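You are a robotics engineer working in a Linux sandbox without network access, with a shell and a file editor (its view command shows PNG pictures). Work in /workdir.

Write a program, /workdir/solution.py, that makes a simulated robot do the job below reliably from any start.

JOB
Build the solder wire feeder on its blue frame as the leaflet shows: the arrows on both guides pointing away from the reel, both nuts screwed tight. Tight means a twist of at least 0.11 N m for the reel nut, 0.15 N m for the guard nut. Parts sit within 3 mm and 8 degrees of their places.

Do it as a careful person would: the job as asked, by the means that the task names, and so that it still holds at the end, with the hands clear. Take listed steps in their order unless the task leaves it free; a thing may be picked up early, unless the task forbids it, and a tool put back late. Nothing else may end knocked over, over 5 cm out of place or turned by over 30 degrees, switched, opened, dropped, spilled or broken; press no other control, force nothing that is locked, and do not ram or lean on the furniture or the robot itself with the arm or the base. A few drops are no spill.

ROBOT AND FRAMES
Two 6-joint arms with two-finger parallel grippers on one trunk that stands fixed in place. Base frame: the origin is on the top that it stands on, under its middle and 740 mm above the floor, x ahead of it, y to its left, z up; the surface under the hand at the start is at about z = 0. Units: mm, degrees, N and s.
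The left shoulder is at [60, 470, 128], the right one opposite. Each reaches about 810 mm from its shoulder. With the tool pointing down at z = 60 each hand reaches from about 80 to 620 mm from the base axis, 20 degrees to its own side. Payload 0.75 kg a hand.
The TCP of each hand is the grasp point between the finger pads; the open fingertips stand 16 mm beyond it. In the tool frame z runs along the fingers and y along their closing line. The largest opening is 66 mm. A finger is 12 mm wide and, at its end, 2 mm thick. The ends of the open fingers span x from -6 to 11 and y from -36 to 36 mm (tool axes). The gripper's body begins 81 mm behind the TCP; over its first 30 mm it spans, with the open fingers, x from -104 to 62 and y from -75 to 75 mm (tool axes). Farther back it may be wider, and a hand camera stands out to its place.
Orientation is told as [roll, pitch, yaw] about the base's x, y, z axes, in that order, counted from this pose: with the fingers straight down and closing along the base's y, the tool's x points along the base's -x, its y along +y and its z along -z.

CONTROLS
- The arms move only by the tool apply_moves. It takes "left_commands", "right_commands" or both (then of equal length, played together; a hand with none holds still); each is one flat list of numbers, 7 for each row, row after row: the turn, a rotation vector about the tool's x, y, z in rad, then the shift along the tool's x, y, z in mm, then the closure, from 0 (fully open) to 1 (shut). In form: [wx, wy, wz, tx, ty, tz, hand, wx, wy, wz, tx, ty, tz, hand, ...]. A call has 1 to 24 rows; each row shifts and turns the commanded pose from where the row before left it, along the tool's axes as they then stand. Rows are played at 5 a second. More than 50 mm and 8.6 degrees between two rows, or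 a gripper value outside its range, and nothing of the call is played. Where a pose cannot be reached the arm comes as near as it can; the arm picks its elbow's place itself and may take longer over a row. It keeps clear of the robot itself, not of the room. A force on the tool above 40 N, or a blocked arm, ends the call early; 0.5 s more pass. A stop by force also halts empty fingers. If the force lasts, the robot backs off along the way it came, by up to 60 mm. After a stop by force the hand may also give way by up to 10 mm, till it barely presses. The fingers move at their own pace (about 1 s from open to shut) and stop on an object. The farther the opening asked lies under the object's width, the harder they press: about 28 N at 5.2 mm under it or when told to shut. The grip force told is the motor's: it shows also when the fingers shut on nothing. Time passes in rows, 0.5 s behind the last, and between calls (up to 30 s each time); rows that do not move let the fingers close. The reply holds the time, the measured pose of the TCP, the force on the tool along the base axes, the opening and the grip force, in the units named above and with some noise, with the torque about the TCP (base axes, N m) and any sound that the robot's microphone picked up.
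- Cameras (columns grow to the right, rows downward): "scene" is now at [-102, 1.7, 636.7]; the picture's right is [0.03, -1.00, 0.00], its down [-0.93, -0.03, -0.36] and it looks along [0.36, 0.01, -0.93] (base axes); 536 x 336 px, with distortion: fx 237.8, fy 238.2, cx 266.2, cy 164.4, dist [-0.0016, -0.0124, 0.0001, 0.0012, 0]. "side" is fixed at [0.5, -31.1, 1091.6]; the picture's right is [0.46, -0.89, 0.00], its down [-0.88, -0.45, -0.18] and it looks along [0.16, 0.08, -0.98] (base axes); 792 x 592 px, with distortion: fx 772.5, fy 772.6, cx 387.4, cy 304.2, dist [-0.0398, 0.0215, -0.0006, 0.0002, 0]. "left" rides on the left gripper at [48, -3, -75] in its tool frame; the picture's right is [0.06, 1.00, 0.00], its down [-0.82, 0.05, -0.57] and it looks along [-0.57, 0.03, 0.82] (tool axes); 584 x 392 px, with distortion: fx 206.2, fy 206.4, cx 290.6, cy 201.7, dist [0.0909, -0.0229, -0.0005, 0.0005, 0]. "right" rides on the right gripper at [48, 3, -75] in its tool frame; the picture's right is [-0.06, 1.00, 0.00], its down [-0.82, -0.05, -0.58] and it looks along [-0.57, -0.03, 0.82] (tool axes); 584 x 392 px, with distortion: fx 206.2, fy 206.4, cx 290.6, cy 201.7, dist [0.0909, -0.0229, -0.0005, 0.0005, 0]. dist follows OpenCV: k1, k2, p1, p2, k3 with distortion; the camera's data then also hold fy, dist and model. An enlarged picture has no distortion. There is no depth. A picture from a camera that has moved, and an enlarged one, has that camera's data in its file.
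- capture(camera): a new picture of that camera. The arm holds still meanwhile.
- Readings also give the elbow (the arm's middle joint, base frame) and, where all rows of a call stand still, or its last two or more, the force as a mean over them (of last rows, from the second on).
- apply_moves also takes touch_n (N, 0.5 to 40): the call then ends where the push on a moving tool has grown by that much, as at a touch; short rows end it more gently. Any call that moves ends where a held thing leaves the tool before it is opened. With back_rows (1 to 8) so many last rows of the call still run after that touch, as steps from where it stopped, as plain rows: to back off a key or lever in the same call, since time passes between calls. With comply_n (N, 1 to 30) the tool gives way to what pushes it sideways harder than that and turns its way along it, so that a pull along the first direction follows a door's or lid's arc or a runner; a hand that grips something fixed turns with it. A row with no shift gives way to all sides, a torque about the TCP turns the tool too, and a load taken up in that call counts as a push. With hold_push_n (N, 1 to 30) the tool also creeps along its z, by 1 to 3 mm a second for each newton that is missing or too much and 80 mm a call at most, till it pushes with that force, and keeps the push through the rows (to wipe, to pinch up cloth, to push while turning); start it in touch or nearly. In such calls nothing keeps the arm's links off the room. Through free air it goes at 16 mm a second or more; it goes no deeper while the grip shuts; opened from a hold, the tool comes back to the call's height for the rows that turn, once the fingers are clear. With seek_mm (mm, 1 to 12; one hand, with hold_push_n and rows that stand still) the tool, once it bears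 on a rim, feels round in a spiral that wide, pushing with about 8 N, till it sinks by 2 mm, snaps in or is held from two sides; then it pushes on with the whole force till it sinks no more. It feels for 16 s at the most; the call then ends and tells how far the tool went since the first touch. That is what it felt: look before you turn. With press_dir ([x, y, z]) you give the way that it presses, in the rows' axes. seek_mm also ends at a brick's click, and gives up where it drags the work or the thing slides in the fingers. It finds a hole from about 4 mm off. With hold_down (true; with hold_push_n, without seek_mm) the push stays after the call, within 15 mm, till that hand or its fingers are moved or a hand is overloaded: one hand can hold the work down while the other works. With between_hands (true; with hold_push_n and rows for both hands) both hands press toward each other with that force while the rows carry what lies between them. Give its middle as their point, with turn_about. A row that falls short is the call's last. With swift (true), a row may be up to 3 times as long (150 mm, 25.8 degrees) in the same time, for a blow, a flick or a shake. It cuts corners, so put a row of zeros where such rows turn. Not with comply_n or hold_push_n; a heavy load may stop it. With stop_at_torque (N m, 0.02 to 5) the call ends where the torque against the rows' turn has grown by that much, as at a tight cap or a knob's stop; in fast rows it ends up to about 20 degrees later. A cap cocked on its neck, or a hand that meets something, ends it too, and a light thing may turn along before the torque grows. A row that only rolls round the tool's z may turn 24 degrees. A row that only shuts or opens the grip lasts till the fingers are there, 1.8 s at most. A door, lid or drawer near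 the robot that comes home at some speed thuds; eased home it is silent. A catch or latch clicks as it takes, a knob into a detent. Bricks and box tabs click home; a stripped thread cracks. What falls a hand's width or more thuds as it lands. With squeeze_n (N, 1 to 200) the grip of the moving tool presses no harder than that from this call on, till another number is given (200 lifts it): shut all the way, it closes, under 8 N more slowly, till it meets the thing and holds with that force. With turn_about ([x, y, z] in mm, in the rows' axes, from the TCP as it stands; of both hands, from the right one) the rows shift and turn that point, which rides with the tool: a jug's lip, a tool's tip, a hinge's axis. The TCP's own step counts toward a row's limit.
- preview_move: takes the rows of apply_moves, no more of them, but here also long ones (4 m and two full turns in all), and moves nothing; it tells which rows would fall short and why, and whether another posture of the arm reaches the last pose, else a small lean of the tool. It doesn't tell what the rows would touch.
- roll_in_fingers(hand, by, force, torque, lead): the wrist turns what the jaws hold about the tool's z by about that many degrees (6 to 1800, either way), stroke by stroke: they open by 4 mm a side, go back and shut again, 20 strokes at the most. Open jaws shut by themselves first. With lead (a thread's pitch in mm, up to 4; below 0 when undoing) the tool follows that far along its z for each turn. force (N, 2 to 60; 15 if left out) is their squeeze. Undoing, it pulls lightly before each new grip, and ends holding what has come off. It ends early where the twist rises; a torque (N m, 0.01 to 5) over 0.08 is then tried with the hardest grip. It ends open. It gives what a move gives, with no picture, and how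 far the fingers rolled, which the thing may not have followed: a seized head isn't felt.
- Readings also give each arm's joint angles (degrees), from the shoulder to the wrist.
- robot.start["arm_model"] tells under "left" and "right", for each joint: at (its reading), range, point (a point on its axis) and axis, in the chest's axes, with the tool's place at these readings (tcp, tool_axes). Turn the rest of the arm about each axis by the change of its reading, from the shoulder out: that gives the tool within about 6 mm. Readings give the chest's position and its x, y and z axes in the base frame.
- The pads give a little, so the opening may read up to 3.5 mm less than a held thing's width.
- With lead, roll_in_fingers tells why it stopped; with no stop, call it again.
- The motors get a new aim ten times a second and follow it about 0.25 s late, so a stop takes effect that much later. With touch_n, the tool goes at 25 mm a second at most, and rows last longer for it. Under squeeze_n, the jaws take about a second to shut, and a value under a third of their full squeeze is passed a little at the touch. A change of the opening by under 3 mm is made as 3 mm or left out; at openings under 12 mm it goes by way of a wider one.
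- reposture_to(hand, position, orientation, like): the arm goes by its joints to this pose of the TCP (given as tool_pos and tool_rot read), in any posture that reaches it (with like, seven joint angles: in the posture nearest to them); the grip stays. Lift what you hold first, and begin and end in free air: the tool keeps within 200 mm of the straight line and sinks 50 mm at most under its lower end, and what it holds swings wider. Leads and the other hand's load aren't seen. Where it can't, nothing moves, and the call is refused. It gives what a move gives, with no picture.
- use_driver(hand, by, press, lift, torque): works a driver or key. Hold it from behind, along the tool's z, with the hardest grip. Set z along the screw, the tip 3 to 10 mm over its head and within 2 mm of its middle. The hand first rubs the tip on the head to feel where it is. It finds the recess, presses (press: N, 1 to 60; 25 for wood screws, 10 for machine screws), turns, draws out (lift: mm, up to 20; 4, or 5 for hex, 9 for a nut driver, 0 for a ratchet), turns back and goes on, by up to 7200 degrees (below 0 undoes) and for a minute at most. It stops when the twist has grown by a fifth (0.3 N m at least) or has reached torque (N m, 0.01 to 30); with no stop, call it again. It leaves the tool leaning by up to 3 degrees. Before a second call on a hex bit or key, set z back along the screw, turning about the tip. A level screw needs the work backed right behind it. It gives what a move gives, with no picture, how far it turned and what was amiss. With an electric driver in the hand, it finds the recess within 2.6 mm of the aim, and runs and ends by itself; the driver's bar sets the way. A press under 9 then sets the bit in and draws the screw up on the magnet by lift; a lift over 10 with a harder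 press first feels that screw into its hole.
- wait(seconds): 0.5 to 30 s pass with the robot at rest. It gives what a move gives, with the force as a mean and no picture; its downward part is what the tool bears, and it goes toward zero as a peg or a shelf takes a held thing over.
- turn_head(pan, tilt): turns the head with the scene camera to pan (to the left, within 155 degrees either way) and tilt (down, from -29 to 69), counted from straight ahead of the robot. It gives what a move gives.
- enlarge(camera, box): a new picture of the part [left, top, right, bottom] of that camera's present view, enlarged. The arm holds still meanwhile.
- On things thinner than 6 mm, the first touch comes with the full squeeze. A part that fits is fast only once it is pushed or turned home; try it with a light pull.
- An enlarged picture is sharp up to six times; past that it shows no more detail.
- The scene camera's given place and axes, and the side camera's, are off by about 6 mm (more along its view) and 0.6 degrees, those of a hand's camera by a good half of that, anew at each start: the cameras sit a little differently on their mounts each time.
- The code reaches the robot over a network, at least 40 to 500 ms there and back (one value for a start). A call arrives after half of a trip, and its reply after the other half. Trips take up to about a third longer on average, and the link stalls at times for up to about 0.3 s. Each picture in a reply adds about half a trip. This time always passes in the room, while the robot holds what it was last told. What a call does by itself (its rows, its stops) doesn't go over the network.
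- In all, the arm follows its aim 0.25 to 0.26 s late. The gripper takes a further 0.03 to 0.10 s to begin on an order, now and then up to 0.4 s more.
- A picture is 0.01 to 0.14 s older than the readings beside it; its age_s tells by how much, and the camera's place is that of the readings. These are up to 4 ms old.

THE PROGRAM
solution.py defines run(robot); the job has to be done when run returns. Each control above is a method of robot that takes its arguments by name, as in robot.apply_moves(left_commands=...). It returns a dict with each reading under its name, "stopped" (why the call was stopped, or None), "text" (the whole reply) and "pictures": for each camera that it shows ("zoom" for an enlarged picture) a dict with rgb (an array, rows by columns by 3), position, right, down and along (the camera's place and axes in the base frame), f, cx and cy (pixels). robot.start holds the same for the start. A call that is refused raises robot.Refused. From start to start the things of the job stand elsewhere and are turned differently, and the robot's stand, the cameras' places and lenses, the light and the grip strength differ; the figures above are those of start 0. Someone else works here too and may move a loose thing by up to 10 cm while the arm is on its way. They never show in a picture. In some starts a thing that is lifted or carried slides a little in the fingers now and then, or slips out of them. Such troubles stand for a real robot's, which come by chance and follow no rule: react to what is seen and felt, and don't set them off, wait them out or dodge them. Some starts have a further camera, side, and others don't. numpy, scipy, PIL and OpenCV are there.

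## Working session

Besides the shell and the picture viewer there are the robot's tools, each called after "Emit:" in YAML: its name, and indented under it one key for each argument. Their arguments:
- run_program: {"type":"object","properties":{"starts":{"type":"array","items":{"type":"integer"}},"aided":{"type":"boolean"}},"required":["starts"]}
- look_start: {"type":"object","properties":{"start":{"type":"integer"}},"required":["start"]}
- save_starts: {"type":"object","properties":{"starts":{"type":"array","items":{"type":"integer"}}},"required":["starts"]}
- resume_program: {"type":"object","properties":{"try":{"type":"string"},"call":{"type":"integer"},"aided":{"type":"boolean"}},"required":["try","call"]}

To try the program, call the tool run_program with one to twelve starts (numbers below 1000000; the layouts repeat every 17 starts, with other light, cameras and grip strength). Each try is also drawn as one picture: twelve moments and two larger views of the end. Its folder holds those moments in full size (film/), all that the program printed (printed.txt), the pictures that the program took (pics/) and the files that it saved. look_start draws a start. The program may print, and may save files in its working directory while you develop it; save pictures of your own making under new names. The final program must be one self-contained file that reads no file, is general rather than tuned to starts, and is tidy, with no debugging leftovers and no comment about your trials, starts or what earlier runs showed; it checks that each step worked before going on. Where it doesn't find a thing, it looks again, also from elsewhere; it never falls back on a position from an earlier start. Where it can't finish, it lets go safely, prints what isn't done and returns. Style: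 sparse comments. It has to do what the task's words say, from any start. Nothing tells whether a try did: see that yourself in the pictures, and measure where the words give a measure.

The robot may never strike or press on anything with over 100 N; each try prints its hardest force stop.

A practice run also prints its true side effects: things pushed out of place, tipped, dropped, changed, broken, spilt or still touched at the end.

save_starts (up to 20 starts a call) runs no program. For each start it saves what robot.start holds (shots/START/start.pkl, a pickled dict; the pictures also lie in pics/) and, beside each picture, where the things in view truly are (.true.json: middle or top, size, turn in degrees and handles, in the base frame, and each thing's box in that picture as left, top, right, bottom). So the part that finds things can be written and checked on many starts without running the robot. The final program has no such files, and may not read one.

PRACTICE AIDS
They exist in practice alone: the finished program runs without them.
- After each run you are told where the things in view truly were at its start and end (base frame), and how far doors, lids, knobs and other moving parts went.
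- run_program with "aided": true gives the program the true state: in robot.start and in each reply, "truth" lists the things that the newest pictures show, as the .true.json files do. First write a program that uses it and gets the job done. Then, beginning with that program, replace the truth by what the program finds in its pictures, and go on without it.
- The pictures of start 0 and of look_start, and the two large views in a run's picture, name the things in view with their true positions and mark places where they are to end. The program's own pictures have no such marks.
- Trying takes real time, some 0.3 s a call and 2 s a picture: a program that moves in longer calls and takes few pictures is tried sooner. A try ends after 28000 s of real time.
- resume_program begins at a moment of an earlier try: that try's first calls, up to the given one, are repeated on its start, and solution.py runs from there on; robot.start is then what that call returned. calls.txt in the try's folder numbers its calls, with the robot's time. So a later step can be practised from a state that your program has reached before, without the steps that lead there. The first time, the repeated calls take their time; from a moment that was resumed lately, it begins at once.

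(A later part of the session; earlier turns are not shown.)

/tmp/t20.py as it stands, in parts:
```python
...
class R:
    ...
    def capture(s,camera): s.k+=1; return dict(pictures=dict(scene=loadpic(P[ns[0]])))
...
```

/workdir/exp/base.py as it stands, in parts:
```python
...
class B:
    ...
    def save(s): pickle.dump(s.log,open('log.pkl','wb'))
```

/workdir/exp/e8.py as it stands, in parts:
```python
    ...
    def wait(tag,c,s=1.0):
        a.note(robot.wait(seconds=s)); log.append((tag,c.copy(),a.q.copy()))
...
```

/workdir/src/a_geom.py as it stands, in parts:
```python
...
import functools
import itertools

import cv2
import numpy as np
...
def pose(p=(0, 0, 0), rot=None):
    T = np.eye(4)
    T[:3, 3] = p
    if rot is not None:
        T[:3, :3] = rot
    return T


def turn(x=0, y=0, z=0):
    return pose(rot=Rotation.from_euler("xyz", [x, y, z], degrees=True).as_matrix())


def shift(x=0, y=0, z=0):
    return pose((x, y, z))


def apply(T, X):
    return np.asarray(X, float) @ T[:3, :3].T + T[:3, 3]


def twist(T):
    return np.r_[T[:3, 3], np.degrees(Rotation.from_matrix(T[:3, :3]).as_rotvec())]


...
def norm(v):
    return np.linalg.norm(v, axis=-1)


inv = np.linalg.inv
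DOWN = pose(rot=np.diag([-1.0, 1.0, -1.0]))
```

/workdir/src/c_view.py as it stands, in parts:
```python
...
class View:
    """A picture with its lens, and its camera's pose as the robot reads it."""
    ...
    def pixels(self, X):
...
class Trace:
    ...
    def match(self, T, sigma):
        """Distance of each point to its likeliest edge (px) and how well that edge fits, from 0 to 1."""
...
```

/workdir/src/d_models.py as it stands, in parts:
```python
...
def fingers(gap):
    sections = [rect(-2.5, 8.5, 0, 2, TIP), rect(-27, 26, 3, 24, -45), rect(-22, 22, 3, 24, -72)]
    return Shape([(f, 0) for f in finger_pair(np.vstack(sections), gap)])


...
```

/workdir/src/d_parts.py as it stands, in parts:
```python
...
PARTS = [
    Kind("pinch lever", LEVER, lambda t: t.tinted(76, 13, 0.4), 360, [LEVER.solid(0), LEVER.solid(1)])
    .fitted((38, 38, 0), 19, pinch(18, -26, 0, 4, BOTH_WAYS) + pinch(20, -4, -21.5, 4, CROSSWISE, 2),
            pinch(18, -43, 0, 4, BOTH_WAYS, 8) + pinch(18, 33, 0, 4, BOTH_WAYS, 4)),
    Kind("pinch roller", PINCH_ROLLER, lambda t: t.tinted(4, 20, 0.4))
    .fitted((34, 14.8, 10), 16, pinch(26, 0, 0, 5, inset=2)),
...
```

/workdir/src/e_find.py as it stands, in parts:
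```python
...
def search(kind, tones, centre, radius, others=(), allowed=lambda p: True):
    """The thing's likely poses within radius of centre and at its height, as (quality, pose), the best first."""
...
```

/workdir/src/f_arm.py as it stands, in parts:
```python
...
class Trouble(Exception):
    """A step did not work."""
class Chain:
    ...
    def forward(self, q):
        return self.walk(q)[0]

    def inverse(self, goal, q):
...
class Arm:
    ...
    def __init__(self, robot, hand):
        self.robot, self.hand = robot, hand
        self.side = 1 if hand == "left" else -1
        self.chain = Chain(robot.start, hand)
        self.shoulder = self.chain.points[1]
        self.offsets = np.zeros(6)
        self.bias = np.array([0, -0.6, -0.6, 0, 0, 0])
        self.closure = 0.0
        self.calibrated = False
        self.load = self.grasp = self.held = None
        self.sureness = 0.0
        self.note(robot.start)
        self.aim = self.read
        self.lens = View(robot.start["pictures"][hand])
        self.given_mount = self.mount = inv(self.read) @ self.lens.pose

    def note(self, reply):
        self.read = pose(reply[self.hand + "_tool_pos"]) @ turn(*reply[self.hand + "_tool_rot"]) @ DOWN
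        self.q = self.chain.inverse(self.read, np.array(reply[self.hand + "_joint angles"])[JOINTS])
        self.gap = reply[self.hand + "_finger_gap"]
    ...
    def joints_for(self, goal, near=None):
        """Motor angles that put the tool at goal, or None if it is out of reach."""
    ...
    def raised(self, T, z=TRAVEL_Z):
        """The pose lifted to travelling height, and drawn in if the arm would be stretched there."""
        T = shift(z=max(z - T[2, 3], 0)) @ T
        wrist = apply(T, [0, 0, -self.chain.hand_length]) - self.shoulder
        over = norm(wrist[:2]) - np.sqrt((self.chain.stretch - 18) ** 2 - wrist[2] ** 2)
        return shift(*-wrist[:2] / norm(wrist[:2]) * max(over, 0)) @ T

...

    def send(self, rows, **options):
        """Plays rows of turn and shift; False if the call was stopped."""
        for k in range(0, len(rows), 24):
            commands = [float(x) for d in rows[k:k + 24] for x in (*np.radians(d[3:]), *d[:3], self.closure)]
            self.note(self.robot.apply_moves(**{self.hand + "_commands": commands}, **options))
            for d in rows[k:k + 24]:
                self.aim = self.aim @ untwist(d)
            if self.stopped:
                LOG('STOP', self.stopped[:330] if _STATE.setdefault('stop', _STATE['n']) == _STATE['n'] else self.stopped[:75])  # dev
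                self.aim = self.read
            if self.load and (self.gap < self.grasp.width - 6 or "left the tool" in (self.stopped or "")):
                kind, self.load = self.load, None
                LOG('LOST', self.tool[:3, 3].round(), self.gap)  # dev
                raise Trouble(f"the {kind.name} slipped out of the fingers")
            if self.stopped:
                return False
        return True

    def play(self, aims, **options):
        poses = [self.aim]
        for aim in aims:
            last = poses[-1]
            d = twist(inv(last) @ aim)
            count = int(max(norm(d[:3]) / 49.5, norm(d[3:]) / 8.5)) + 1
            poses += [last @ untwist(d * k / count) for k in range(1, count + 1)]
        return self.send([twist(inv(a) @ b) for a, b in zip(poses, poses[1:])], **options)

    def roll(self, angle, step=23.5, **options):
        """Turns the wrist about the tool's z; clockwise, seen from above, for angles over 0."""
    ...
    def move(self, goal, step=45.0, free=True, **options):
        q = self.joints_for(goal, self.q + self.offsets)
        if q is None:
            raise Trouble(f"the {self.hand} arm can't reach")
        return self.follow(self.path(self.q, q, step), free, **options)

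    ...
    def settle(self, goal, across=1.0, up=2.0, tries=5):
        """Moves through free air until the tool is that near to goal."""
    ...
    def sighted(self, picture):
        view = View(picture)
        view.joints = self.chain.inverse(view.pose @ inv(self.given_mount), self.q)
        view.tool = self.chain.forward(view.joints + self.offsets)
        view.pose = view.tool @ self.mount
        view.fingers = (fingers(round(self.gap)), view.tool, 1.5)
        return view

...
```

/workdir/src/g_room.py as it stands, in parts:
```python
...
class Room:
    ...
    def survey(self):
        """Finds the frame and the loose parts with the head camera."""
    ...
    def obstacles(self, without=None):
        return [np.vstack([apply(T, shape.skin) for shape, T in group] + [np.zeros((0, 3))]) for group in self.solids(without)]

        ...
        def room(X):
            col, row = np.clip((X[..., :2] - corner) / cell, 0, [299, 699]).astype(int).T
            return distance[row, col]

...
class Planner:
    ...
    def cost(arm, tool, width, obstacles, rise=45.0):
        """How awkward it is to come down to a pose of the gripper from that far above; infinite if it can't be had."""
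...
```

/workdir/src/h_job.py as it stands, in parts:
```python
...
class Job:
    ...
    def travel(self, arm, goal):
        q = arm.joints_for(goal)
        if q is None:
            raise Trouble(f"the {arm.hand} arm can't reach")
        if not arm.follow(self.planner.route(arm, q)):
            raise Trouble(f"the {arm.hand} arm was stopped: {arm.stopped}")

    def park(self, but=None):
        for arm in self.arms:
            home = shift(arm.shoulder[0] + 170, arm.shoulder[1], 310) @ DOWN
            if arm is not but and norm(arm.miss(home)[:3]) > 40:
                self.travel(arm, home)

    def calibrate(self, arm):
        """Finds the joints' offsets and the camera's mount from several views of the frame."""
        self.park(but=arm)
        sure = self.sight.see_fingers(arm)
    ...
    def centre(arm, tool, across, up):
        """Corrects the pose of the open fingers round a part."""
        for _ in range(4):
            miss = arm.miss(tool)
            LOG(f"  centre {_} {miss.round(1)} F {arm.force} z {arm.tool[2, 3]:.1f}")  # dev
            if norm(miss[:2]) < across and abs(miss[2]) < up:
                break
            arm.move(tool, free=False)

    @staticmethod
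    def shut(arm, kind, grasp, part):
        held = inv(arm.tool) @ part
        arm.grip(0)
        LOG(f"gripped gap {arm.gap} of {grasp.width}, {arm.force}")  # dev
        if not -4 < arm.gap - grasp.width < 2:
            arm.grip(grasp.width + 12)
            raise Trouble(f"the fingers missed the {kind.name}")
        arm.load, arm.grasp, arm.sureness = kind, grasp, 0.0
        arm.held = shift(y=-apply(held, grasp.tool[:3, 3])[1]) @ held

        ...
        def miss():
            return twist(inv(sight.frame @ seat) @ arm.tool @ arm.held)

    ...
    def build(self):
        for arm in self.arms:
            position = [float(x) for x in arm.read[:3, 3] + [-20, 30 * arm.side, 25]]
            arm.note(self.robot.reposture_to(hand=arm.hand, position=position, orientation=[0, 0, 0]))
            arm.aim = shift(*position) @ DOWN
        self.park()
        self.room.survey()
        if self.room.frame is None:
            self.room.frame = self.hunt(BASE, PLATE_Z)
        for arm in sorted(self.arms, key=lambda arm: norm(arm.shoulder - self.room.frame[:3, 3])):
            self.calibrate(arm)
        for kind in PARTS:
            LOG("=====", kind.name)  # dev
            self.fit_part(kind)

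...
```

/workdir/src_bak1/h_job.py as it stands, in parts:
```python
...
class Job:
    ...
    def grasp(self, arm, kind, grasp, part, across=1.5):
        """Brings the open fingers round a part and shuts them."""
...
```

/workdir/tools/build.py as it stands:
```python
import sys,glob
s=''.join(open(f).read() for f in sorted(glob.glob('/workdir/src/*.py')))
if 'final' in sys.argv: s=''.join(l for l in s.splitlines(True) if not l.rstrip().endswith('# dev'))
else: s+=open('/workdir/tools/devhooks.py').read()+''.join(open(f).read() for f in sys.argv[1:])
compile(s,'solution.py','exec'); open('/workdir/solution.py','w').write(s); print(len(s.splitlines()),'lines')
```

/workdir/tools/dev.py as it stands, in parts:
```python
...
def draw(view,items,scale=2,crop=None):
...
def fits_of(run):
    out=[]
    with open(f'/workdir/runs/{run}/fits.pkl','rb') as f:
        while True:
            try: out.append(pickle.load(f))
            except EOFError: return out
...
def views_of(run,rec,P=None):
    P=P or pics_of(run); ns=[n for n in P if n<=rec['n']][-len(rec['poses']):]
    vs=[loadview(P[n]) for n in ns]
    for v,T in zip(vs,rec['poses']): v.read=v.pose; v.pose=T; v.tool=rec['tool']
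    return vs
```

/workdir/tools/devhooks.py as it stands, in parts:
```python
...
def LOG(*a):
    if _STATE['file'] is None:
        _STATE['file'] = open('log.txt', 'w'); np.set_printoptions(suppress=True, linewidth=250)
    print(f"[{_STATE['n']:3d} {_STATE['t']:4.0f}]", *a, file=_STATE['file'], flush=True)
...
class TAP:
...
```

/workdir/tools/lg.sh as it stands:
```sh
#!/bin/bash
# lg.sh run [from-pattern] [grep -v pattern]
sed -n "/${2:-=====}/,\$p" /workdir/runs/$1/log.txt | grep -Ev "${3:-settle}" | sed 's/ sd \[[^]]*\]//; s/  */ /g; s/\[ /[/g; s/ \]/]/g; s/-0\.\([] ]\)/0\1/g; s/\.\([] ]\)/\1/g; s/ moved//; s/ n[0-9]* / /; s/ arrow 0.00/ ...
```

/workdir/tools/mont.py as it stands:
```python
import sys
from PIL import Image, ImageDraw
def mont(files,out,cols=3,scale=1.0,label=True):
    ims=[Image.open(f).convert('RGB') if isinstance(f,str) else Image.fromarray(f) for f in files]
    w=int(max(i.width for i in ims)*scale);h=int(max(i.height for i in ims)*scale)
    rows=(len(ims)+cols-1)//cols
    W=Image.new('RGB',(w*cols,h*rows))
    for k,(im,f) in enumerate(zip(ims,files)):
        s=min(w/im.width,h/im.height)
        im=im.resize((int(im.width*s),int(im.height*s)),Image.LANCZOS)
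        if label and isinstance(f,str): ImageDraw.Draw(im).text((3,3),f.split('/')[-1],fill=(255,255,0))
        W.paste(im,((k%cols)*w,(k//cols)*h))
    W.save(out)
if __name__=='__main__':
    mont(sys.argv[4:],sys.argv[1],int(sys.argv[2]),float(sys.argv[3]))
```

```bash
cd /workdir && cat > /tmp/t21.py <<'E'
exec(open('/workdir/tools/dev.py').read())
K={k.name:k for k in PARTS}
ims=[]
for run,n in [(a.split(':')[0],int(a.split(':')[1])) for a in sys.argv[1:]]:
    r=[r for r in fits_of(run) if r['n']==n and r['tag'] in('held','refine','check')][0]; v=views_of(run,r)[0]; k=K[r['kind']]
    uv=v.pixels(apply(r['T'][0],k.shape.points)); c=(uv.min(0)+uv.max(0))/2; h=np.ptp(uv,axis=0).max()/2+14
    crop=[max(c[0]-h,0),max(c[1]-h,0),c[0]+h,c[1]+h]
    if os.environ.get('G'): v.rgb=255*(v.rgb/255)**float(os.environ['G'])
    im=draw(v,[(k.shape,r['T'][0],[(fingers(round(r['gap'])),r['tool'],1.5)])],scale=250/h,crop=crop)
    ims.append(cv2.resize(im,(500,500)))
Image.fromarray(np.hstack(ims)).save('/tmp/m.png')
E
python3 /tmp/t21.py 017_start1:216 017_start2:276 017_start14:384
```

```text
(no output)
```

View /tmp/m.png

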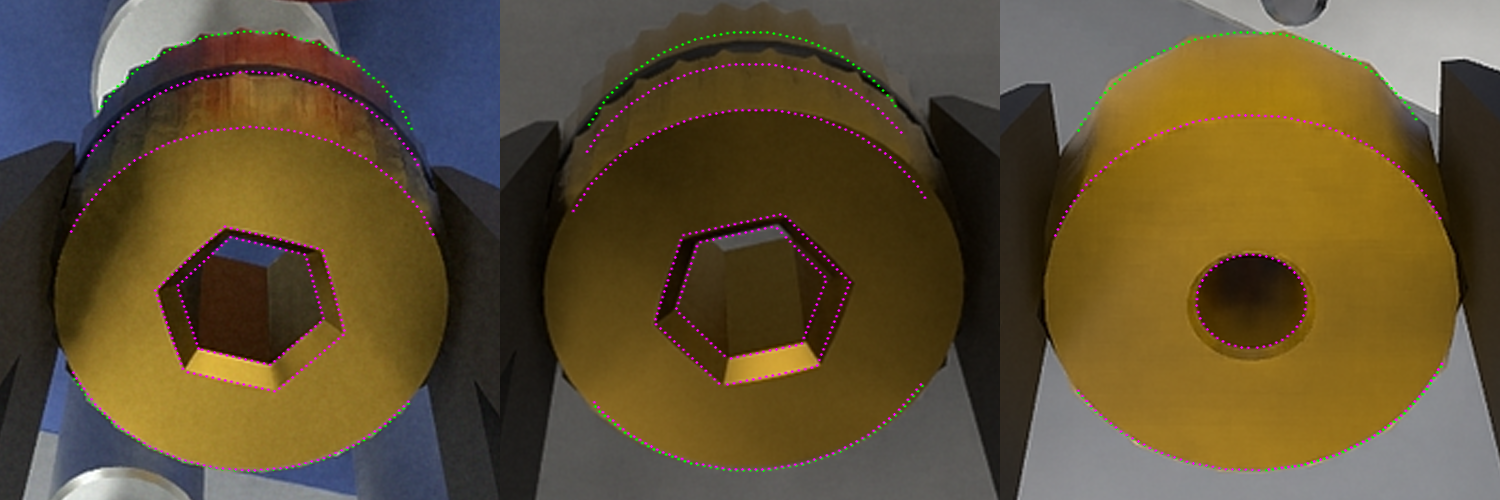

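```bash
cd /workdir && V=v python3 tools/bias.py 015 017 | sed -n '/drive/,/inlet/p' | cut -c1-60 | head -20; python3 - <<'E'
from PIL import Image
im=Image.open('/workdir/runs/017_start1/v214_frame.jpg'); im=im.resize((int(im.width*1.3),int(im.height*1.3)),Image.LANCZOS); im.save('/tmp/m.png')
E
W=130 tools/lg.sh 017_start1 'fingers' 'xxx' | grep -E "fingers|calibrated" | head -4
```

```text
drive roller     n18 tool xy,up [-0.9  0.3 -1.1] [1.1 1.3 5.
[[ 0.7 -0.3  8.5 -0.   0.1  2.4 19.1]
 [-0.8  0.1 -0.9 -0.2 -1.1 -0.2  0.1]
 [-1.1  0.3 -1.5  0.5 -1.  -0.3 -0.5]
 [-0.9  0.1 -1.5  0.3 -1.   0.1 -0.1]
 [-1.   0.3 -1.2  0.6 -1.1  0.2 -0.5]
 [-0.9  0.3 -1.2  0.6 -1.1  0.1 -0.5]
 [-0.9  0.3 -1.1  0.6 -1.  -0.  -0.8]
 [-2.1  4.2 11.   4.6 -2.3 -0.7 -2.6]
 [-0.3  3.3 11.7  3.4 -0.8 -0.7 -2.9]
 [ 1.   0.1  5.8  0.1  0.1 -0.5 12.3]
 [-0.9  0.3 -1.3  0.6 -0.9 -0.1 -0.5]
 [-1.   0.2 -1.5 -0.  -1.1  0.2 -0.1]
 [-3.9  0.2  2.9  0.5  4.1  0.3 -1.5]
 [ 1.   3.2 12.2 -2.9  0.6 -0.9 -5. ]
 [-0.7  0.3 -1.1 -0.2  0.7 -0.6 -0.4]
 [-0.6 -0.3 -1.2 -0.2 -0.7  0.2  0.1]
 [ 0.8 -0.2  7.6  0.   0.1  2.3 17.8]
 [-0.8  0.4 -1.1  0.1 -1.1  0.1 -0.4]]
inlet guide      n6 tool xy,up [ 0.2 -0.1  0.8] [0.2 0.2 0.1
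[16 10] fingers 0.95 [-2.77 0.16 4.36 0.14 0.03 0.37]
[34 54] calibrated left 6 [-1.19 0.04 0.01 1.87 0.69 -3.43 -0.67 0 0.01 0.02 -0.27 0.03 -9.23 -1.64 0.01 1.19] rms [0.4 0.4 0.4 1.
[36 58] fingers 0.96 [-4.59 0.21 5.94 0.05 -0.07 -0.05]
[54 90] calibrated right 6 [-0.93 0.09 -0.3 0.92 1.78 0.14 0.16 -0.06 -0.01 -0.18 -0.11 0 -1.41 -2.04 -0.02 -0.96] rms [0.4 0.3 0.
```

View /tmp/m.png

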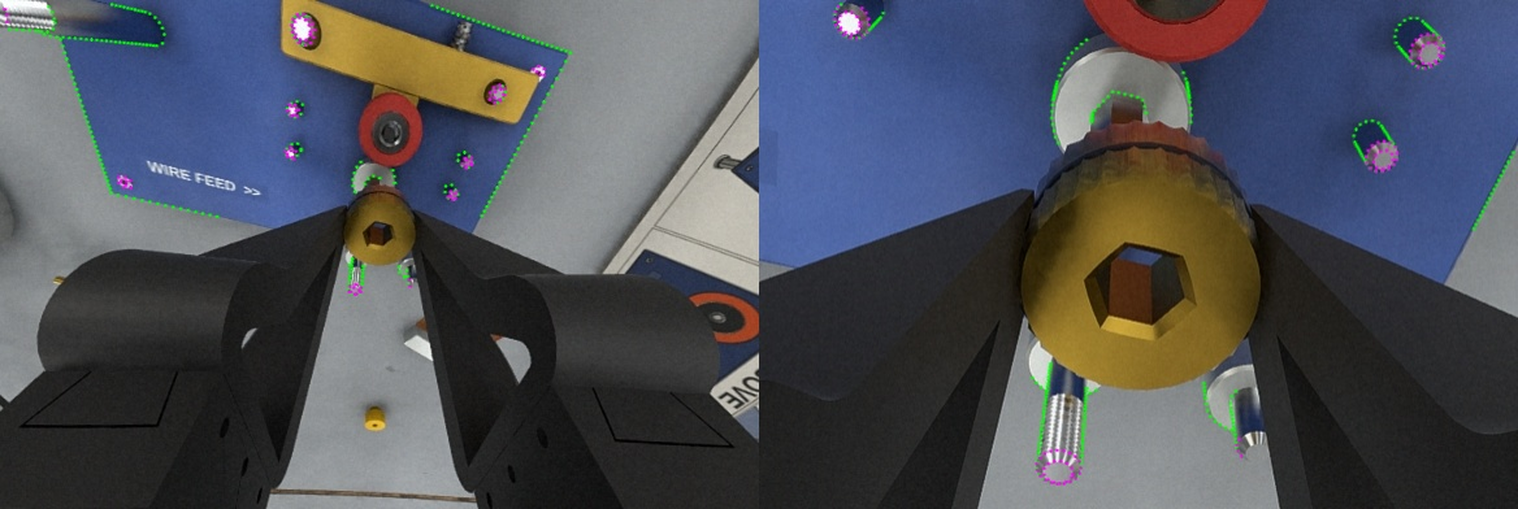

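```bash
cd /workdir && cat > /tmp/t22.py <<'E'
exec(open('/workdir/tools/dev.py').read())
import re
run='017_start1'; F=fits_of(run); K={k.name:k for k in PARTS}
L=[l for l in open(f'runs/{run}/log.txt')]
for l in L:
    m=re.match(r'\[\s*(\d+).*\] seat \[(.*)\]',l)
    if m:
        n=int(m[1]); fr=[r for r in F if r['n']==n and r['tag']=='frame'][0]; he=[r for r in F if r['n']==n-1 and r['tag']=='held'][0]
        k=K[he['kind']]
        print(n,k.name,np.array(m[2].split(),float),twist(inv(fr['T'][0]@k.seat)@he['T'][0]).round(1), (fr['tool']-he['tool'])[:3,3].round(1))
E
python3 /tmp/t22.py; grep -n "^\[19[0-9]\|^\[18[0-9]" runs/017_start1/log.txt | cut -c1-140 | head; cat runs/017_start1/pics/$(ls runs/017_start1/pics | grep zoom.json | sed -n 60p)
```

```text
95 pinch lever [-0.9  1.   0.3  0.3  0.3 -0.3] [ 0.2 -0.2  0.4  0.2  0.3 -0.3] [-0.   0.1  0. ]
177 pinch roller [ 0.4 -0.8  0.2  0.2  0.1 -0.1] [  0.7   1.3   0.2   0.2  -0.2 -90.1] [ 0.  -0.1  0. ]
316 drive roller [ 2.6  0.7 -1.7  0.5 -0.2 -0.6] [   0.5   -1.    -1.4    0.1   -0.6 -120.5] [ 0.  -0.  -0.1]
355 drive roller [ 2.6  0.9 -1.7 -0.  -0.2 -0.3] [   0.3   -1.    -1.4   -0.2   -0.1 -120.1] [ 0.  0. -0.]
606 drive roller [ 2.3  1.1 -1.   0.2 -0.5 -0.1] [   0.6   -1.1   -1.    -0.4   -0.5 -120.1] [ 0. -0.  0.]
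628 drive roller [ 2.5  1.2 -0.8  0.3 -0.4 -0.4] [   0.6   -1.1   -0.9   -0.3   -0.5 -120.4] [ 0. -0.  0.]
638 drive roller [ 2.5  0.9 -0.8  0.5 -0.5 -0.2] [   0.6   -1.    -0.8   -0.2   -0.9 -120.2] [ 0. -0.  0.]
783 drive roller [ 1.6  4.7 10.4  2.3 -1.5 -1.1] [   4.6   -2.3   10.8   -0.2   -3.3 -120.9] [ 0. -0.  0.]
796 drive roller [ 0.9  3.3 11.3  2.5 -1.6 -0.9] [   3.4   -0.8   11.7   -0.2   -3.6 -120.9] [-0. -0.  0.]
809 drive roller [ 1.7  0.1  5.4 -8.3  9.3 -0.7] [   0.1    0.1    5.8    4.7   14.3 -120.1] [ 0.   0.  -0.2]
837 drive roller [ 2.3  0.8 -1.2  0.4 -0.2 -0.5] [   0.6   -0.9   -1.2    0.    -0.6 -120.5] [ 0.  -0.  -0.1]
888 inlet guide [-0.7  0.6  0.7  0.4  0.2  0.2] [ 0.4 -0.1  0.9  0.4  0.1  0.3] [ 0.  0. -0.]
971 outlet guide [ 0.4  0.4 -0.1 -0.3  0.  -0.3] [ 0.   0.4  0.1 -0.3 -0.  -0.2] [ 0. -0.  0.]
1021 roller guard [ 0.2  0.2 -0.5  0.4  0.3  0.6] [ 0.7  0.2 -0.5  0.4  0.3  0.6] [0. 0. 0.]
1068 guard nut [ 0.8 -0.9  4.4  0.7  0.7  0.1] [  0.5  -0.7   4.2   0.9   0.4 -44.8] [-0.  0. -0.]
1240 cork brake disc [ 2.2  0.4  1.3 -0.3 -2.2 -0.5] [  0.4   0.4   1.3   2.8  -1.1 149.5] [-0.1  0.1  0. ]
114:[182  251] frame 0.65/0.62 moved [-0.   0.2  0.2  0.  -0.   0. ] sd [0.02 0.03 0.06 0.07 0.04 0.03]
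115:[182  251] check pinch roller 0.76 [ 0.7  0.9  0.2  0.1 -0.1 -0. ] sd [0.06 0.09 0.15 0.3  0.26 0.01] arrow 0.00
116:[182  251] ===== drive roller
117:[194  258] unseen []
118:[196  258] plan left g2 cost 11.8 q6 [-46, -22] 
119:[198  276] spot [(0.97, array([ 0.,  0., -6.]))]
120:[199  278]   settle 1 [-2.1 -0.8 -1.2 -0.  -0.   0.8] F [ 1.1 -1.1  1.4] z 62.1
{"position": [271.7, -263.9, 113.0], "right": [-0.2305, 0.9731, 0.0018], "down": [0.7783, 0.1832, 0.6006], "along": [0.5841, 0.1399, -0.7995], "f": 940.3, "cx": 292.6, "cy": 362.6, "age_s": 0.019}
```

```bash
cd /workdir && cat > /tmp/t23.py <<'E'
exec(open('/workdir/tools/dev.py').read())
import re
for run in ['017_start1','017_start2','017_start5','017_start14','017_start3']:
    F={r['n']:r for r in fits_of(run) if r['tool'] is not None}; D={}
    for l in open(f'runs/{run}/log.txt'):
        m=re.match(r'\[\s*(\d+).*settle.* z ([\d.]+)',l)
        if m and int(m[1])+1 in F: r=F[int(m[1])+1]; D.setdefault(r['hand'],[]).append(r['tool'][2,3]-float(m[2]))
    print(run,{h:(round(np.median(d),2),round(np.std(d),2)) for h,d in D.items()})
for s in (1,2,5):
    st=pickle.load(open(f'shots/{s}/start.pkl','rb'))
    for h in('left','right'):
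        read=pose(st[h+'_tool_pos'])@turn(*st[h+'_tool_rot'])@DOWN
        print(s,h,st[h+'_tool_pos'],st[h+'_tool_rot'],twist(inv(read)@View(st['pictures'][h]).pose).round(2))
E
python3 /tmp/t23.py; cat runs/017_start1/pics/000_left.json; echo; cat shots/1/pics/000_left.json
```

```text
017_start1 {'left': (np.float64(-0.11), np.float64(0.59)), 'right': (np.float64(-0.45), np.float64(0.85))}
017_start2 {'left': (np.float64(-0.07), np.float64(0.52)), 'right': (np.float64(-0.01), np.float64(0.8))}
017_start5 {'left': (np.float64(-0.19), np.float64(0.4)), 'right': (np.float64(-0.46), np.float64(0.53))}
017_start14 {'left': (np.float64(-0.35), np.float64(0.36)), 'right': (np.float64(0.13), np.float64(0.35))}
017_start3 {'left': (np.float64(-0.32), np.float64(0.37)), 'right': (np.float64(-0.07), np.float64(0.44))}
1 left [321.6, 146.5, 230.3] [1.0, 0.8, -0.2] [ 46.53  -2.96 -74.42 -28.07 -26.47  83.72]
1 right [333.0, -113.5, 229.8] [-0.9, 0.8, 0.6] [ 46.92   2.6  -75.4  -26.87 -28.56  90.29]
2 left [395.0, 468.1, 224.5] [0.1, 1.2, -0.1] [ 48.57  -3.95 -74.81 -28.02 -26.33  83.64]
2 right [400.8, -339.7, 231.4] [-0.5, 0.9, 0.0] [ 48.6    2.44 -75.87 -26.75 -28.37  90.21]
5 left [322.6, 144.4, 230.6] [0.9, 0.8, -0.3] [ 47.23  -2.57 -74.6  -28.21 -26.49  83.59]
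5 right [337.8, -97.9, 229.5] [-1.1, 0.9, 0.4] [ 47.57   2.87 -75.83 -27.   -28.58  90.23]
{"position": [276.1, 142.4, 305.3], "right": [-0.0545, 0.9984, 0.0184], "down": [0.8248, 0.0346, 0.5643], "along": [0.5628, 0.0459, -0.8253], "f": 206.2, "cx": 290.6, "cy": 201.7, "fy": 206.4, "dist": [0.0909, -0.0229, -0.0005, 0.0005, 0], "model": "radial", "age_s": 0.035}
{"position": [276.1, 142.4, 305.3], "right": [-0.0545, 0.9984, 0.0184], "down": [0.8248, 0.0346, 0.5643], "along": [0.5628, 0.0459, -0.8253], "f": 206.2, "cx": 290.6, "cy": 201.7, "fy": 206.4, "dist": [0.0909, -0.0229, -0.0005, 0.0005, 0], "model": "radial", "age_s": 0.035}
```

```bash
cd /workdir && cat > exp/mount7.py <<'E'

def run(robot):
    robot = TAP(robot)
    def mount(r, c, h):
        read = pose(r[h + '_tool_pos']) @ turn(*r[h + '_tool_rot']) @ DOWN
        return twist(inv(read) @ View(c['pictures'][h]).pose).round(2)
    h = "left"
    LOG("start", robot.start[h + '_tool_pos'], mount(robot.start, robot.start, h))
    for k in range(5):
        r = robot.wait(seconds=0.5); c = robot.capture(camera=h)
        if k == 0: LOG(list(c), c['text'][:300])
        LOG("wait", r[h + '_tool_pos'], mount(r, c, h), c['pictures'][h]['position'])
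    for k in range(4):
        r = robot.apply_moves(left_commands=[0, 0, 0.14, 20, 10, 10, 0] * 2); c = robot.capture(camera=h)
        LOG("move", r[h + '_tool_pos'], mount(r, c, h), c['pictures'][h]['position'])
        r = robot.wait(seconds=0.5); c = robot.capture(camera=h)
        LOG("wait", r[h + '_tool_pos'], mount(r, c, h), c['pictures'][h]['position'])
    r = robot.apply_moves(left_commands=[0, 0, 0, 0, 0, 10, 0] * 24, touch_n=0.5)
    LOG(r["stopped"])
E
python3 tools/build.py exp/mount7.py
```

```text
1637 lines
```

Emit:
run_program:
  starts: [1]
  aided: true

```text
start 1: the program ran to its end; ended at 24 s after 27 calls; force stops 0; side effects: none; picture: runs/019_start1/film.png
truly, at the start (base frame, mm): feeder frame middle [251.0, 66.0, 46.0], turned -7.0 degrees; cork brake disc middle [178.0, 256.0, 6.0], turned 2.0 degrees; wire reel middle [95.0, 289.0, 18.0], turned -152.0 degrees; pinch lever middle [304.0, 341.0, 13.0], turned -168.0 degrees; drive roller middle [292.0, 209.0, 8.0], turned -40.0 degrees; pinch roller middle [303.0, -337.0, 8.0], turned 40.0 degrees; inlet guide middle [206.0, -168.0, 14.0], turned -127.0 degrees; outlet guide middle [88.0, -63.0, 14.0], turned 166.0 degrees; roller guard middle [385.0, -95.0, 7.0], turned -33.0 degrees; reel nut middle [208.0, 429.0, 10.0], turned -85.0 degrees; guard nut middle [319.0, -256.0, 10.0], turned 140.0 degrees; leaflet middle [562.0, 85.0, 133.0], turned -88.0 degrees; terminal block middle [619.0, -298.0, 13.0], turned -95.0 degrees; terminal block middle [622.0, -371.0, 13.0], turned -85.0 degrees
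truly, at the end (base frame, mm): feeder frame middle [251.0, 66.0, 46.0], turned -7.0 degrees; cork brake disc middle [178.0, 256.0, 6.0], turned 2.0 degrees; wire reel middle [95.0, 289.0, 18.0], turned -152.0 degrees; pinch lever middle [304.0, 341.0, 13.0], turned -168.0 degrees; drive roller middle [292.0, 209.0, 8.0], turned -40.0 degrees; pinch roller middle [303.0, -337.0, 8.0], turned 40.0 degrees; inlet guide middle [206.0, -168.0, 14.0], turned -127.0 degrees; outlet guide middle [88.0, -63.0, 14.0], turned 166.0 degrees; roller guard middle [385.0, -95.0, 7.0], turned -33.0 degrees; reel nut middle [208.0, 429.0, 10.0], turned -85.0 degrees; guard nut middle [319.0, -256.0, 10.0], turned 140.0 degrees; leaflet middle [562.0, 85.0, 133.0], turned -88.0 degrees; terminal block middle [619.0, -298.0, 13.0], turned -95.0 degrees; corner bracket middle [568.0, 504.0, 22.0], turned -92.0 degrees; terminal block middle [622.0, -371.0, 13.0], turned -85.0 degrees
```

```bash
cd /workdir && cut -c1-420 runs/019_start1/log.txt | sed "s/, /,/g; s/  */ /g"
```

```text
[ 0 0] start [321.6,146.5,230.3] [ 46.53 -2.96 -74.42 -28.07 -26.47 83.72]
[ 2 1] ['stopped','text','taken','truth','pictures'] taken
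[ 2 1] wait [321.3,146.7,230.3] [ 46.56 -2.83 -74.35 -28.04 -26.53 83.67] [275.9 142.6 305.3]
[ 4 3] wait [321.3,146.8,230.3] [ 46.56 -2.93 -74.35 -28.03 -26.51 83.67] [275.9 142.6 305.3]
[ 6 5] wait [321.3,146.8,230.3] [ 46.56 -2.93 -74.35 -28.03 -26.5 83.67] [275.9 142.6 305.3]
[ 8 7] wait [321.3,146.8,230.3] [ 46.56 -2.93 -74.35 -28.03 -26.5 83.67] [275.9 142.6 305.3]
[ 10 8] wait [321.3,146.8,230.3] [ 46.56 -2.92 -74.75 -27.99 -26.49 83.68] [275.9 142.6 305.7]
[ 12 10] move [286.9,168.7,210.2] [ 47.05 -2.32 -73.13 -28.1 -26.48 83.73] [242.3 177.2 284.4]
[ 14 12] wait [286.4,169.2,209.2] [ 46.83 -2.52 -74.54 -28.1 -26.53 83.67] [242. 177.5 284.8]
[ 16 13] move [256.2,201.1,191.8] [ 47.67 -2.02 -74.33 -28.09 -26.47 83.75] [215.6 223.1 267.1]
[ 18 15] wait [255.6,201.6,191.3] [ 47.26 -2.19 -74.64 -28.09 -26.44 83.67] [215.3 223.3 266.9]
[ 20 17] move [232.2,239.6,173.7] [ 47.71 -1.8 -74.42 -28.06 -26.56 83.68] [200.1 272.8 249.1]
[ 22 19] wait [231.9,240.4,173.2] [ 46.94 -2.11 -74.81 -28.08 -26.43 83.71] [200.1 273. 248.9]
[ 24 20] move [223.4,283.8,154.4] [ 47.71 -1.61 -73.95 -27.99 -26.52 83.83] [202.3 325.3 229.1]
[ 26 22] wait [223.1,284.6,154.1] [ 47.4 -1.82 -74.35 -28.06 -26.5 83.66] [202.1 325.8 229.2]
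[ 27 24] stopped in row 1 (left hand): the force on the tool changed by as much as was asked; the commanded pose now lies on the row's line,as far along as the tool got
```

```bash
cd /workdir && sed -n '/===== reel nut/,/TROUBLE/p' runs/017_start3/log.txt | sed 's/preview left hand would fall short: //; s/the arm would meet the robot.s body/BODY/' | cut -c1-210 | head -16; W=120 tools/lg.sh 017_start5 '===== cork' 'settle|centre|survey|unseen|STOP|refine|held|gripped' | grep -v stroke | head -50
```

```text
[659  666] ===== reel nut
[671  671] unseen []
[672  671] row 12 (row 12: BODY; short by 76.0 mm and 0.0 degrees; another posture of the arm reaches the last pose)
[673  671] row 14 (row 14: BODY; short by 79.0 mm and 0.0 degrees; no clear posture reaches the last pose from here)
[674  671] row 10 (row 10: BODY; short by 74.0 mm and 0.0 degrees; no clear posture reaches the last pose from here)
[674  671] TROUBLE no hand gets at the reel nut
[830 873] ===== cork brake disc
[844 894] plan left g0 cost 7.6 q6 [-7, -68] 
[846 901] spot [(1.06, array([5., -2., -3]))]
[858 914] frame 0.68/0.61 [-0.2 0.3 0.1 0 -0.4 -0.7]
[861 915] frame 0.72/0.62 [0.1 -0.1 -0.1 0.1 -0.6 -0.1]
[864 916] frame 0.73/0.61 [-0.1 -0.2 0.2 0 0.1 0]
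[866 919] in [0.4 0.3 50.9 0.3 -0.1 -0.2] F [-0.2 -0.2 1]
[868 923] down [1.3 -0.5 1 0.3 -0.6 0] F [0 2.1 0.1]
[869 924] down [1.9 0.3 1.1 0.5 -0.8 -0.8] F [-1.3 6 9.1]
[870 925] down [1.8 0.4 1.1 0.8 -0.9 -0.9] F [0.1 0.7 13]
[872 925] frame 0.66/0.60 [0.8 -0.1 0 -0.2 0.3 -0.1]
[872 925] seat [2.8 0.7 0.9 0.3 -2.6 -0.8]
[876 929] frame 0.72/0.61 [-0.2 0.4 -0.1 0 -0.1 -0.1]
[880 933] in [0.7 -0.4 51.9 0 -0.1 0.1] F [-0.1 -0.8 1.6]
[882 937] down [1.5 0.1 0.8 0.3 -0.2 0.2] F [0.1 0.9 -0.4]
[884 937] frame 0.62/0.58 [0.2 0 0.2 0 0.1 0]
[884 937] seat [1.9 0.2 0.7 -0.1 -2.2 0.1]
[886 940] released z 49.5 F [0.9 -3.1 -0.6]
[889 942] frame 0.67/0.54 [-0.4 0.2 -0.3 -0.1 -0.1 0.1]
[889 942] check cork brake disc 0.73 [0.2 -0.3 1.4 0.8 1.4 0]
[889 942] ===== wire reel
[903 949] plan left g0 cost 5.3 q6 [-53, -39] 
[905 955] spot [(1.1, array([5., -2., 1]))]
[918 966] frame 0.74/0.45 [-0.7 -0.1 0.2 -0.1 -0.7 0]
[922 969] frame 0.68/0.38 [0.7 0.1 0.1 0.1 0.1 0.1]
[925 974] in [0.6 0 42 -0.2 -0.3 0.1] F [-0.4 -0.9 -0.8]
[927 977] down [1 0 0.3 -0.1 -0.3 0.2] F [-0.6 0.6 -1.9]
[929 977] frame 0.71/0.61 [0.2 -0.1 -0.3 -0.1 0.2 0.1]
[929 977] seat [1.3 -0.1 0.4 -0.2 -0.2 0.1]
[931 980] released z 77.1 F [-1.1 2.3 -1]
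[934 981] frame 0.72/0.61 [-0.2 -0.1 -0.2 0.1 0.2 -0.1]
[934 981] check wire reel 0.75 [0.4 -0.1 0.4 0 0.1 0]
[934 981] ===== reel nut
[948 987] plan left g0 cost 8.4 q6 [-33, -54] 
[950 992] spot [(1.15, array([5., -7., -3]))]
[964 1004] frame 0.71/0.66 [-0.9 -0.2 0.4 0.3 -0.7 0.2]
[967 1005] frame 0.74/0.62 [0.3 0.2 0.6 0.7 -0.8 -0.1]
[970 1006] frame 0.71/0.62 [-0.1 -0.1 -0.2 0 0.1 0.1]
[974 1011] in [0 -1 10.8 -0.2 0.1 0] F [-0.7 1.3 -0.6]
[980 1014] frame 0.70/0.56 [-0.2 -0.1 -0.2 0.1 0.2 0]
[983 1018] in [1.2 -1.5 7.2 0 -0.1 -0.2] F [0.6 0.1 9.1]
[985 1021] down [1.4 -1.5 7.2 0.5 -0.6 -0.2] F [0.2 1 -3.6]
[987 1021] frame 0.71/0.54 [0.3 -0.2 0.6 0.3 -0.3 -0.1]
[987 1021] seat [1.5 -1.9 6.8 0.9 -0.6 -0.1]
[990 1022] sweep [-157 153] 53
[995 1029] nut [2.1 3.6 6.8 0 0.2 14.7]
[1005 1042] nut [2.8 4.9 5.2 -0.5 0.1 14.9]
[1015 1057] nut [5.5 9.3 4 -0.2 -1.1 14.3]
[1025 1070] nut [5.4 9.6 2.7 -0.3 -1.2 13.4]
[1035 1087] nut [9.1 15.4 0.9 -0.1 -2.4 13.4]
```

```bash
cd /workdir && W=135 tools/lg.sh 017_start5 '\[ *990 ' 'survey|unseen' | head -48
```

```text
[990 1022] sweep [-157 153] 53
[991 1024] stroke 53 152 Tz 0.06 F [-0.7 -1.4 -4.7] gap 31.9
[993 1026] centre 0 [-1 -0.3 0 0.3 -0.2 -0.4] F [0.7 0.3 -0.9] z 107.7
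[995 1029] refine 0.63 [0.1 -2.1 0.4 -0.2 0.1 0] z 85.9
[995 1029] nut [2.1 3.6 6.8 0 0.2 14.7]
[995 1029] centre 0 [0.4 1.4 1.7 0.5 -0.6 0] F [1.7 -1.6 0.1] z 107.8
[996 1030] centre 1 [-0.4 2.5 0.4 0.3 -0.6 -0.3] F [1.3 -5.1 -0.8] z 109.1
[997 1031] centre 2 [-0.7 2.6 0.3 0.2 -0.6 -0.2] F [1.5 -4.8 -1.4] z 109.2
[998 1032] centre 3 [-0.8 2.6 0.3 0.2 -0.6 -0.2] F [0.1 -4.9 -0.7] z 109.2
[1000 1033] gripped gap 32.8 of 33.4, [0 -2.2 0.1]
[1001 1037] stroke -156 153 Tz 0.09 F [0.3 -0.4 -1.1] gap 32.6
[1003 1039] centre 0 [-0.8 0 0.5 0.3 0 -0.3] F [1.1 -2.8 -0.8] z 110.1
[1005 1042] refine 0.57 [1.1 -0.1 -1.9 0 0 0] z 84.4
[1005 1042] nut [2.8 4.9 5.2 -0.5 0.1 14.9]
[1005 1042] centre 0 [0.2 1.3 -2.4 -0.2 -0.7 0] F [1 -1.2 -0.2] z 110.3
[1006 1043] centre 1 [-1.4 1.7 0.9 -0.1 -0.4 -0.3] F [1.6 -5.5 -0.1] z 107.0
[1007 1044] centre 2 [-0.4 1.2 1 0 -0.1 -0.3] F [-0.6 1.3 0] z 106.9
[1008 1045] centre 3 [-0.1 1.3 -0.3 -0.1 -0.2 -0.4] F [-0.5 2.7 0.2] z 108.2
[1010 1046] gripped gap 32.8 of 33.4, [0.5 1.9 0.1]
[1011 1051] stroke -157 152 Tz 0.1 F [-1.8 4.9 4.7] gap 32.8
[1013 1054] centre 0 [-0.9 -0.2 -0.1 0.3 -0.1 -0.4] F [-0.3 3.1 -0.5] z 105.1
[1015 1057] refine 0.53 [0 -2.2 0.2 -0.1 0.3 0] z 83.2
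[1015 1057] nut [5.5 9.3 4 -0.2 -1.1 14.3]
[1015 1057] centre 0 [-2 4.3 1.7 -0.6 -0.9 0] F [0.6 1.8 -0.9] z 105.2
[1016 1058] centre 1 [0 2.3 -0.5 0.1 -0.3 -0.2] F [0.3 -0.8 -1.7] z 107.3
[1017 1059] centre 2 [0 2.9 -0.9 0 -0.1 -0.3] F [0.3 -4.3 -0.2] z 107.6
[1018 1060] centre 3 [0 2.9 -0.9 0 -0.1 -0.3] F [-0.8 2.7 -0.2] z 107.6
[1020 1062] gripped gap 32.2 of 33.4, [0.1 1.8 -0.6]
[1021 1065] stroke -157 152 Tz 0.09 F [-0.7 0.3 2.4] gap 32.0
[1023 1067] centre 0 [-1 0.2 -0.2 0.4 0 -0.7] F [1.3 0 -0.2] z 106.6
[1025 1070] refine 0.56 [-0.2 -1.5 -0.1 -0.2 0.4 0] z 82.0
[1025 1070] nut [5.4 9.6 2.7 -0.3 -1.2 13.4]
[1025 1070] centre 0 [-0.4 2.7 -1 -0.2 -0.8 0] F [0.4 -0.2 0] z 106.6
[1026 1072] centre 1 [-0.8 2.9 0.3 0 -0.5 -0.4] F [-0.1 -4.6 0.3] z 105.3
[1027 1072] centre 2 [-0.2 2.7 -0.4 0.1 -0.3 -0.4] F [-0.5 -0.3 -2.1] z 105.9
[1028 1073] centre 3 [0.7 2.7 -0.6 0 -0.1 -0.3] F [-0.6 3.2 0.1] z 106.1
[1030 1075] gripped gap 32.2 of 33.4, [0.4 0.7 -0.4]
[1031 1081] stroke -156 152 Tz 0.07 F [-2.1 5.2 6.1] gap 32.2
[1033 1083] centre 0 [-0.4 0 0 0.1 -0.1 -0.5] F [-0.1 1.7 -1.6] z 102.2
[1035 1087] refine 0.46 [0 -2.7 -0.2 -0.2 0.5 0] z 80.4
[1035 1087] nut [9.1 15.4 0.9 -0.1 -2.4 13.4]
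[1035 1087] centre 0 [-1.4 5.1 1.7 -0.6 -1.2 0] F [1.8 -0.8 -0.3] z 102.3
[1036 1088] centre 1 [-0.2 4 0.4 -0.2 -0.4 -0.2] F [0.7 -5.2 -0.7] z 103.5
[1037 1089] centre 2 [-0.2 3.6 0.1 -0.2 -0.3 -0.2] F [-0.9 -0.1 -1.9] z 103.8
[1038 1089] centre 3 [0.5 2.5 -0.1 0.1 -0.1 -0.1] F [-0.3 3.5 -0.4] z 103.9
[1040 1091] gripped gap 32.2 of 33.4, [0 4.1 0.3]
[1041 1096] stroke -157 152 Tz 0.07 F [-1.7 2.6 1.2] gap 32.2
[1043 1098] centre 0 [-1.1 0.1 0.2 0.2 -0.2 -0.4] F [-1.3 2.5 -0.8] z 103.8
```

```bash
cd /workdir && cat > tools/ed.py <<'E'
def sub(path, old, new):
    path='/workdir/src/'+path; s=open(path).read()
    assert s.count(old)==1, (path, s.count(old), old[:70])
    open(path,'w').write(s.replace(old,new))
def between(path, start, end, new):
    path='/workdir/src/'+path; s=open(path).read()
    a=s.index(start); b=s.index(end,a) if end else len(s)
    open(path,'w').write(s[:a]+new+s[b:])
E
python3 - <<'E'
import sys; sys.path.insert(0,'/workdir/tools')
from ed import *
f='f_arm.py'
sub(f,'''        self.sureness = 0.0
        self.note(robot.start)
        self.aim = self.read
        self.lens = View(robot.start["pictures"][hand])
        self.given_mount = self.mount = inv(self.read) @ self.lens.pose

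    def note(self, reply):
        self.read = pose(reply[self.hand + "_tool_pos"]) @ turn(*reply[self.hand + "_tool_rot"]) @ DOWN
''','''        self.sureness = self.held_gap = 0.0
        self.drift = np.zeros(3)
        self.note(robot.start)
        self.aim = self.read
        self.lens = View(robot.start["pictures"][hand])
        self.given_mount = self.mount = pose((48, -3 * self.side, -75), (inv(self.read) @ self.lens.pose)[:3, :3])
        self.drift = (self.lens.pose @ inv(self.mount) - self.read)[:3, 3]

    def note(self, reply):
        """Takes in a reply's readings; drift is by how much they lie off the places told with the pictures."""
        self.read = pose(reply[self.hand + "_tool_pos"] + self.drift) @ turn(*reply[self.hand + "_tool_rot"]) @ DOWN
''')
between(f,'    def send(self','    def play(self','''    def send(self, rows, **options):
        """Plays rows of turn and shift; False if the call was stopped."""
        for k in range(0, len(rows), 24):
            batch = rows[k:k + 24]
            commands = [float(x) for d in batch for x in (*np.radians(d[3:]), *d[:3], self.closure)]
            self.note(self.robot.apply_moves(**{self.hand + "_commands": commands}, **options))
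            row = re.search(r"row (\\d+)", self.stopped or "")
            played = batch[:int(row[1])] if row else batch
            self.aim = functools.reduce(np.matmul, map(untwist, played), self.aim)
            if self.stopped:
                LOG('STOP', self.stopped[:22], self.stopped[-42:], twist(inv(self.aim) @ self.read).round(1))  # dev
                way = played[-1][:3] / max(norm(played[-1][:3]), 1e-6)
                along = way * (way @ (inv(self.aim) @ self.read)[:3, 3])
                self.aim = self.aim @ shift(*along) if "row's line" in self.stopped else self.read
            if self.load and (self.gap < self.held_gap - 5 or "left the tool" in (self.stopped or "")):
                kind, self.load = self.load, None
                LOG('LOST', self.tool[:3, 3].round(), self.gap)  # dev
                raise Trouble(f"the {kind.name} slipped out of the fingers")
            if self.stopped:
                return False
        return True

    def reposture(self, position, **options):
        """Goes by the joints to a position, the fingers straight down; this also sets the aim exactly."""
        self.note(self.robot.reposture_to(hand=self.hand, position=[float(x) for x in position], orientation=[0, 0, 0], **options))
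        self.aim = self.read if self.stopped else shift(*position) @ DOWN

''')
sub(f,'''        view.joints = self.chain.inverse(view.pose @ inv(self.given_mount), self.q)
''','''        view.joints = self.chain.inverse(view.pose @ inv(self.given_mount), self.q)
        step = 0.15 * (view.pose @ inv(self.given_mount) - self.read)[:3, 3]
        self.drift, self.read = self.drift + step, shift(*step) @ self.read
''')
sub('a_geom.py','import itertools\n','import itertools\nimport re\n')
f='h_job.py'
sub(f,'''            if arm is not but and norm(arm.miss(home)[:3]) > 40:
                self.travel(arm, home)
''','''            if arm is not but and norm(arm.miss(home)[:3]) > 40:
                self.travel(arm, home)
                before = arm.read  # dev
                arm.reposture(arm.aim[:3, 3])
                LOG(f"parked {arm.hand} jump {twist(inv(before) @ arm.read).round(1)} drift {arm.drift.round(1)} bias {arm.bias.round(1)}")  # dev
''')
sub(f,'''            position = [float(x) for x in arm.read[:3, 3] + [-20, 30 * arm.side, 25]]
            arm.note(self.robot.reposture_to(hand=arm.hand, position=position, orientation=[0, 0, 0]))
            arm.aim = shift(*position) @ DOWN
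''','''            arm.reposture(arm.read[:3, 3] + [-20, 30 * arm.side, 25])
''')
sub(f,"if not -4 < arm.gap - grasp.width < 2:","if not -4 - 0.04 * grasp.width < arm.gap - grasp.width < 2:")
sub(f,"arm.load, arm.grasp, arm.sureness = kind, grasp, 0.0","arm.load, arm.grasp, arm.sureness, arm.held_gap = kind, grasp, 0.0, arm.gap")
sub(f,'''            arm.move(tool, free=False)

    @staticmethod
    def shut''','''            arm.move(tool, free=abs(miss[2]) < 3)

    @staticmethod
    def shut''')
E
cat > exp/near.py <<'E'

def run(robot):
    robot = TAP(robot)
    job = Job(robot); arm = job.arms[0]
    for a in job.arms: a.reposture(a.read[:3, 3] + [-20, 30 * a.side, 25])
    job.park()
    job.room.survey()
    kind = PARTS[-1]; part = job.room.loose[kind]
    LOG(part[:3, 3])
    def probe(path):
        aims = [arm.aim] + [arm.chain.forward(q) for q in path]
        steps = [twist(inv(a) @ b) for a, b in zip(aims, aims[1:])]
        rows = [float(x) for d in steps for x in (*np.radians(d[3:]), *d[:3], 0)]
        t = robot.preview_move(left_commands=rows)["text"]
        m = re.search(r"row (\d+): (.*?); short by ([\d.]+)", t)
        return f"{m[1]}/{len(path)} {m[3]}" if m else "ok"
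    out = part[:2, 3] - arm.shoulder[:2]
    for g in kind.all_grasps:
        for yaw in range(0, 360, 30):
            tool = part @ turn(z=yaw) @ g.tool
            above = arm.joints_for(arm.raised(tool))
            if above is None: continue
            down = arm.joints_for(tool, above + arm.offsets)
            if down is None: continue
            route = job.planner.route(arm, above)
            route = route[::-1][::len(route) // 17 + 1][::-1]
            rad = np.r_[out / norm(out), 0]
            LOG(f"yaw {yaw} lean {tool[:3, 2] @ rad:.2f} y {tool[:3, 1] @ rad:.2f} x {tool[:3, 0] @ rad:.2f} q {down.round()} cost {job.planner.cost(arm, tool, g.width, job.room.obstacles(kind)):.0f}", probe(route + arm.path(above, down, 25)))
E
python3 tools/build.py exp/near.py
```

```text
1662 lines
```

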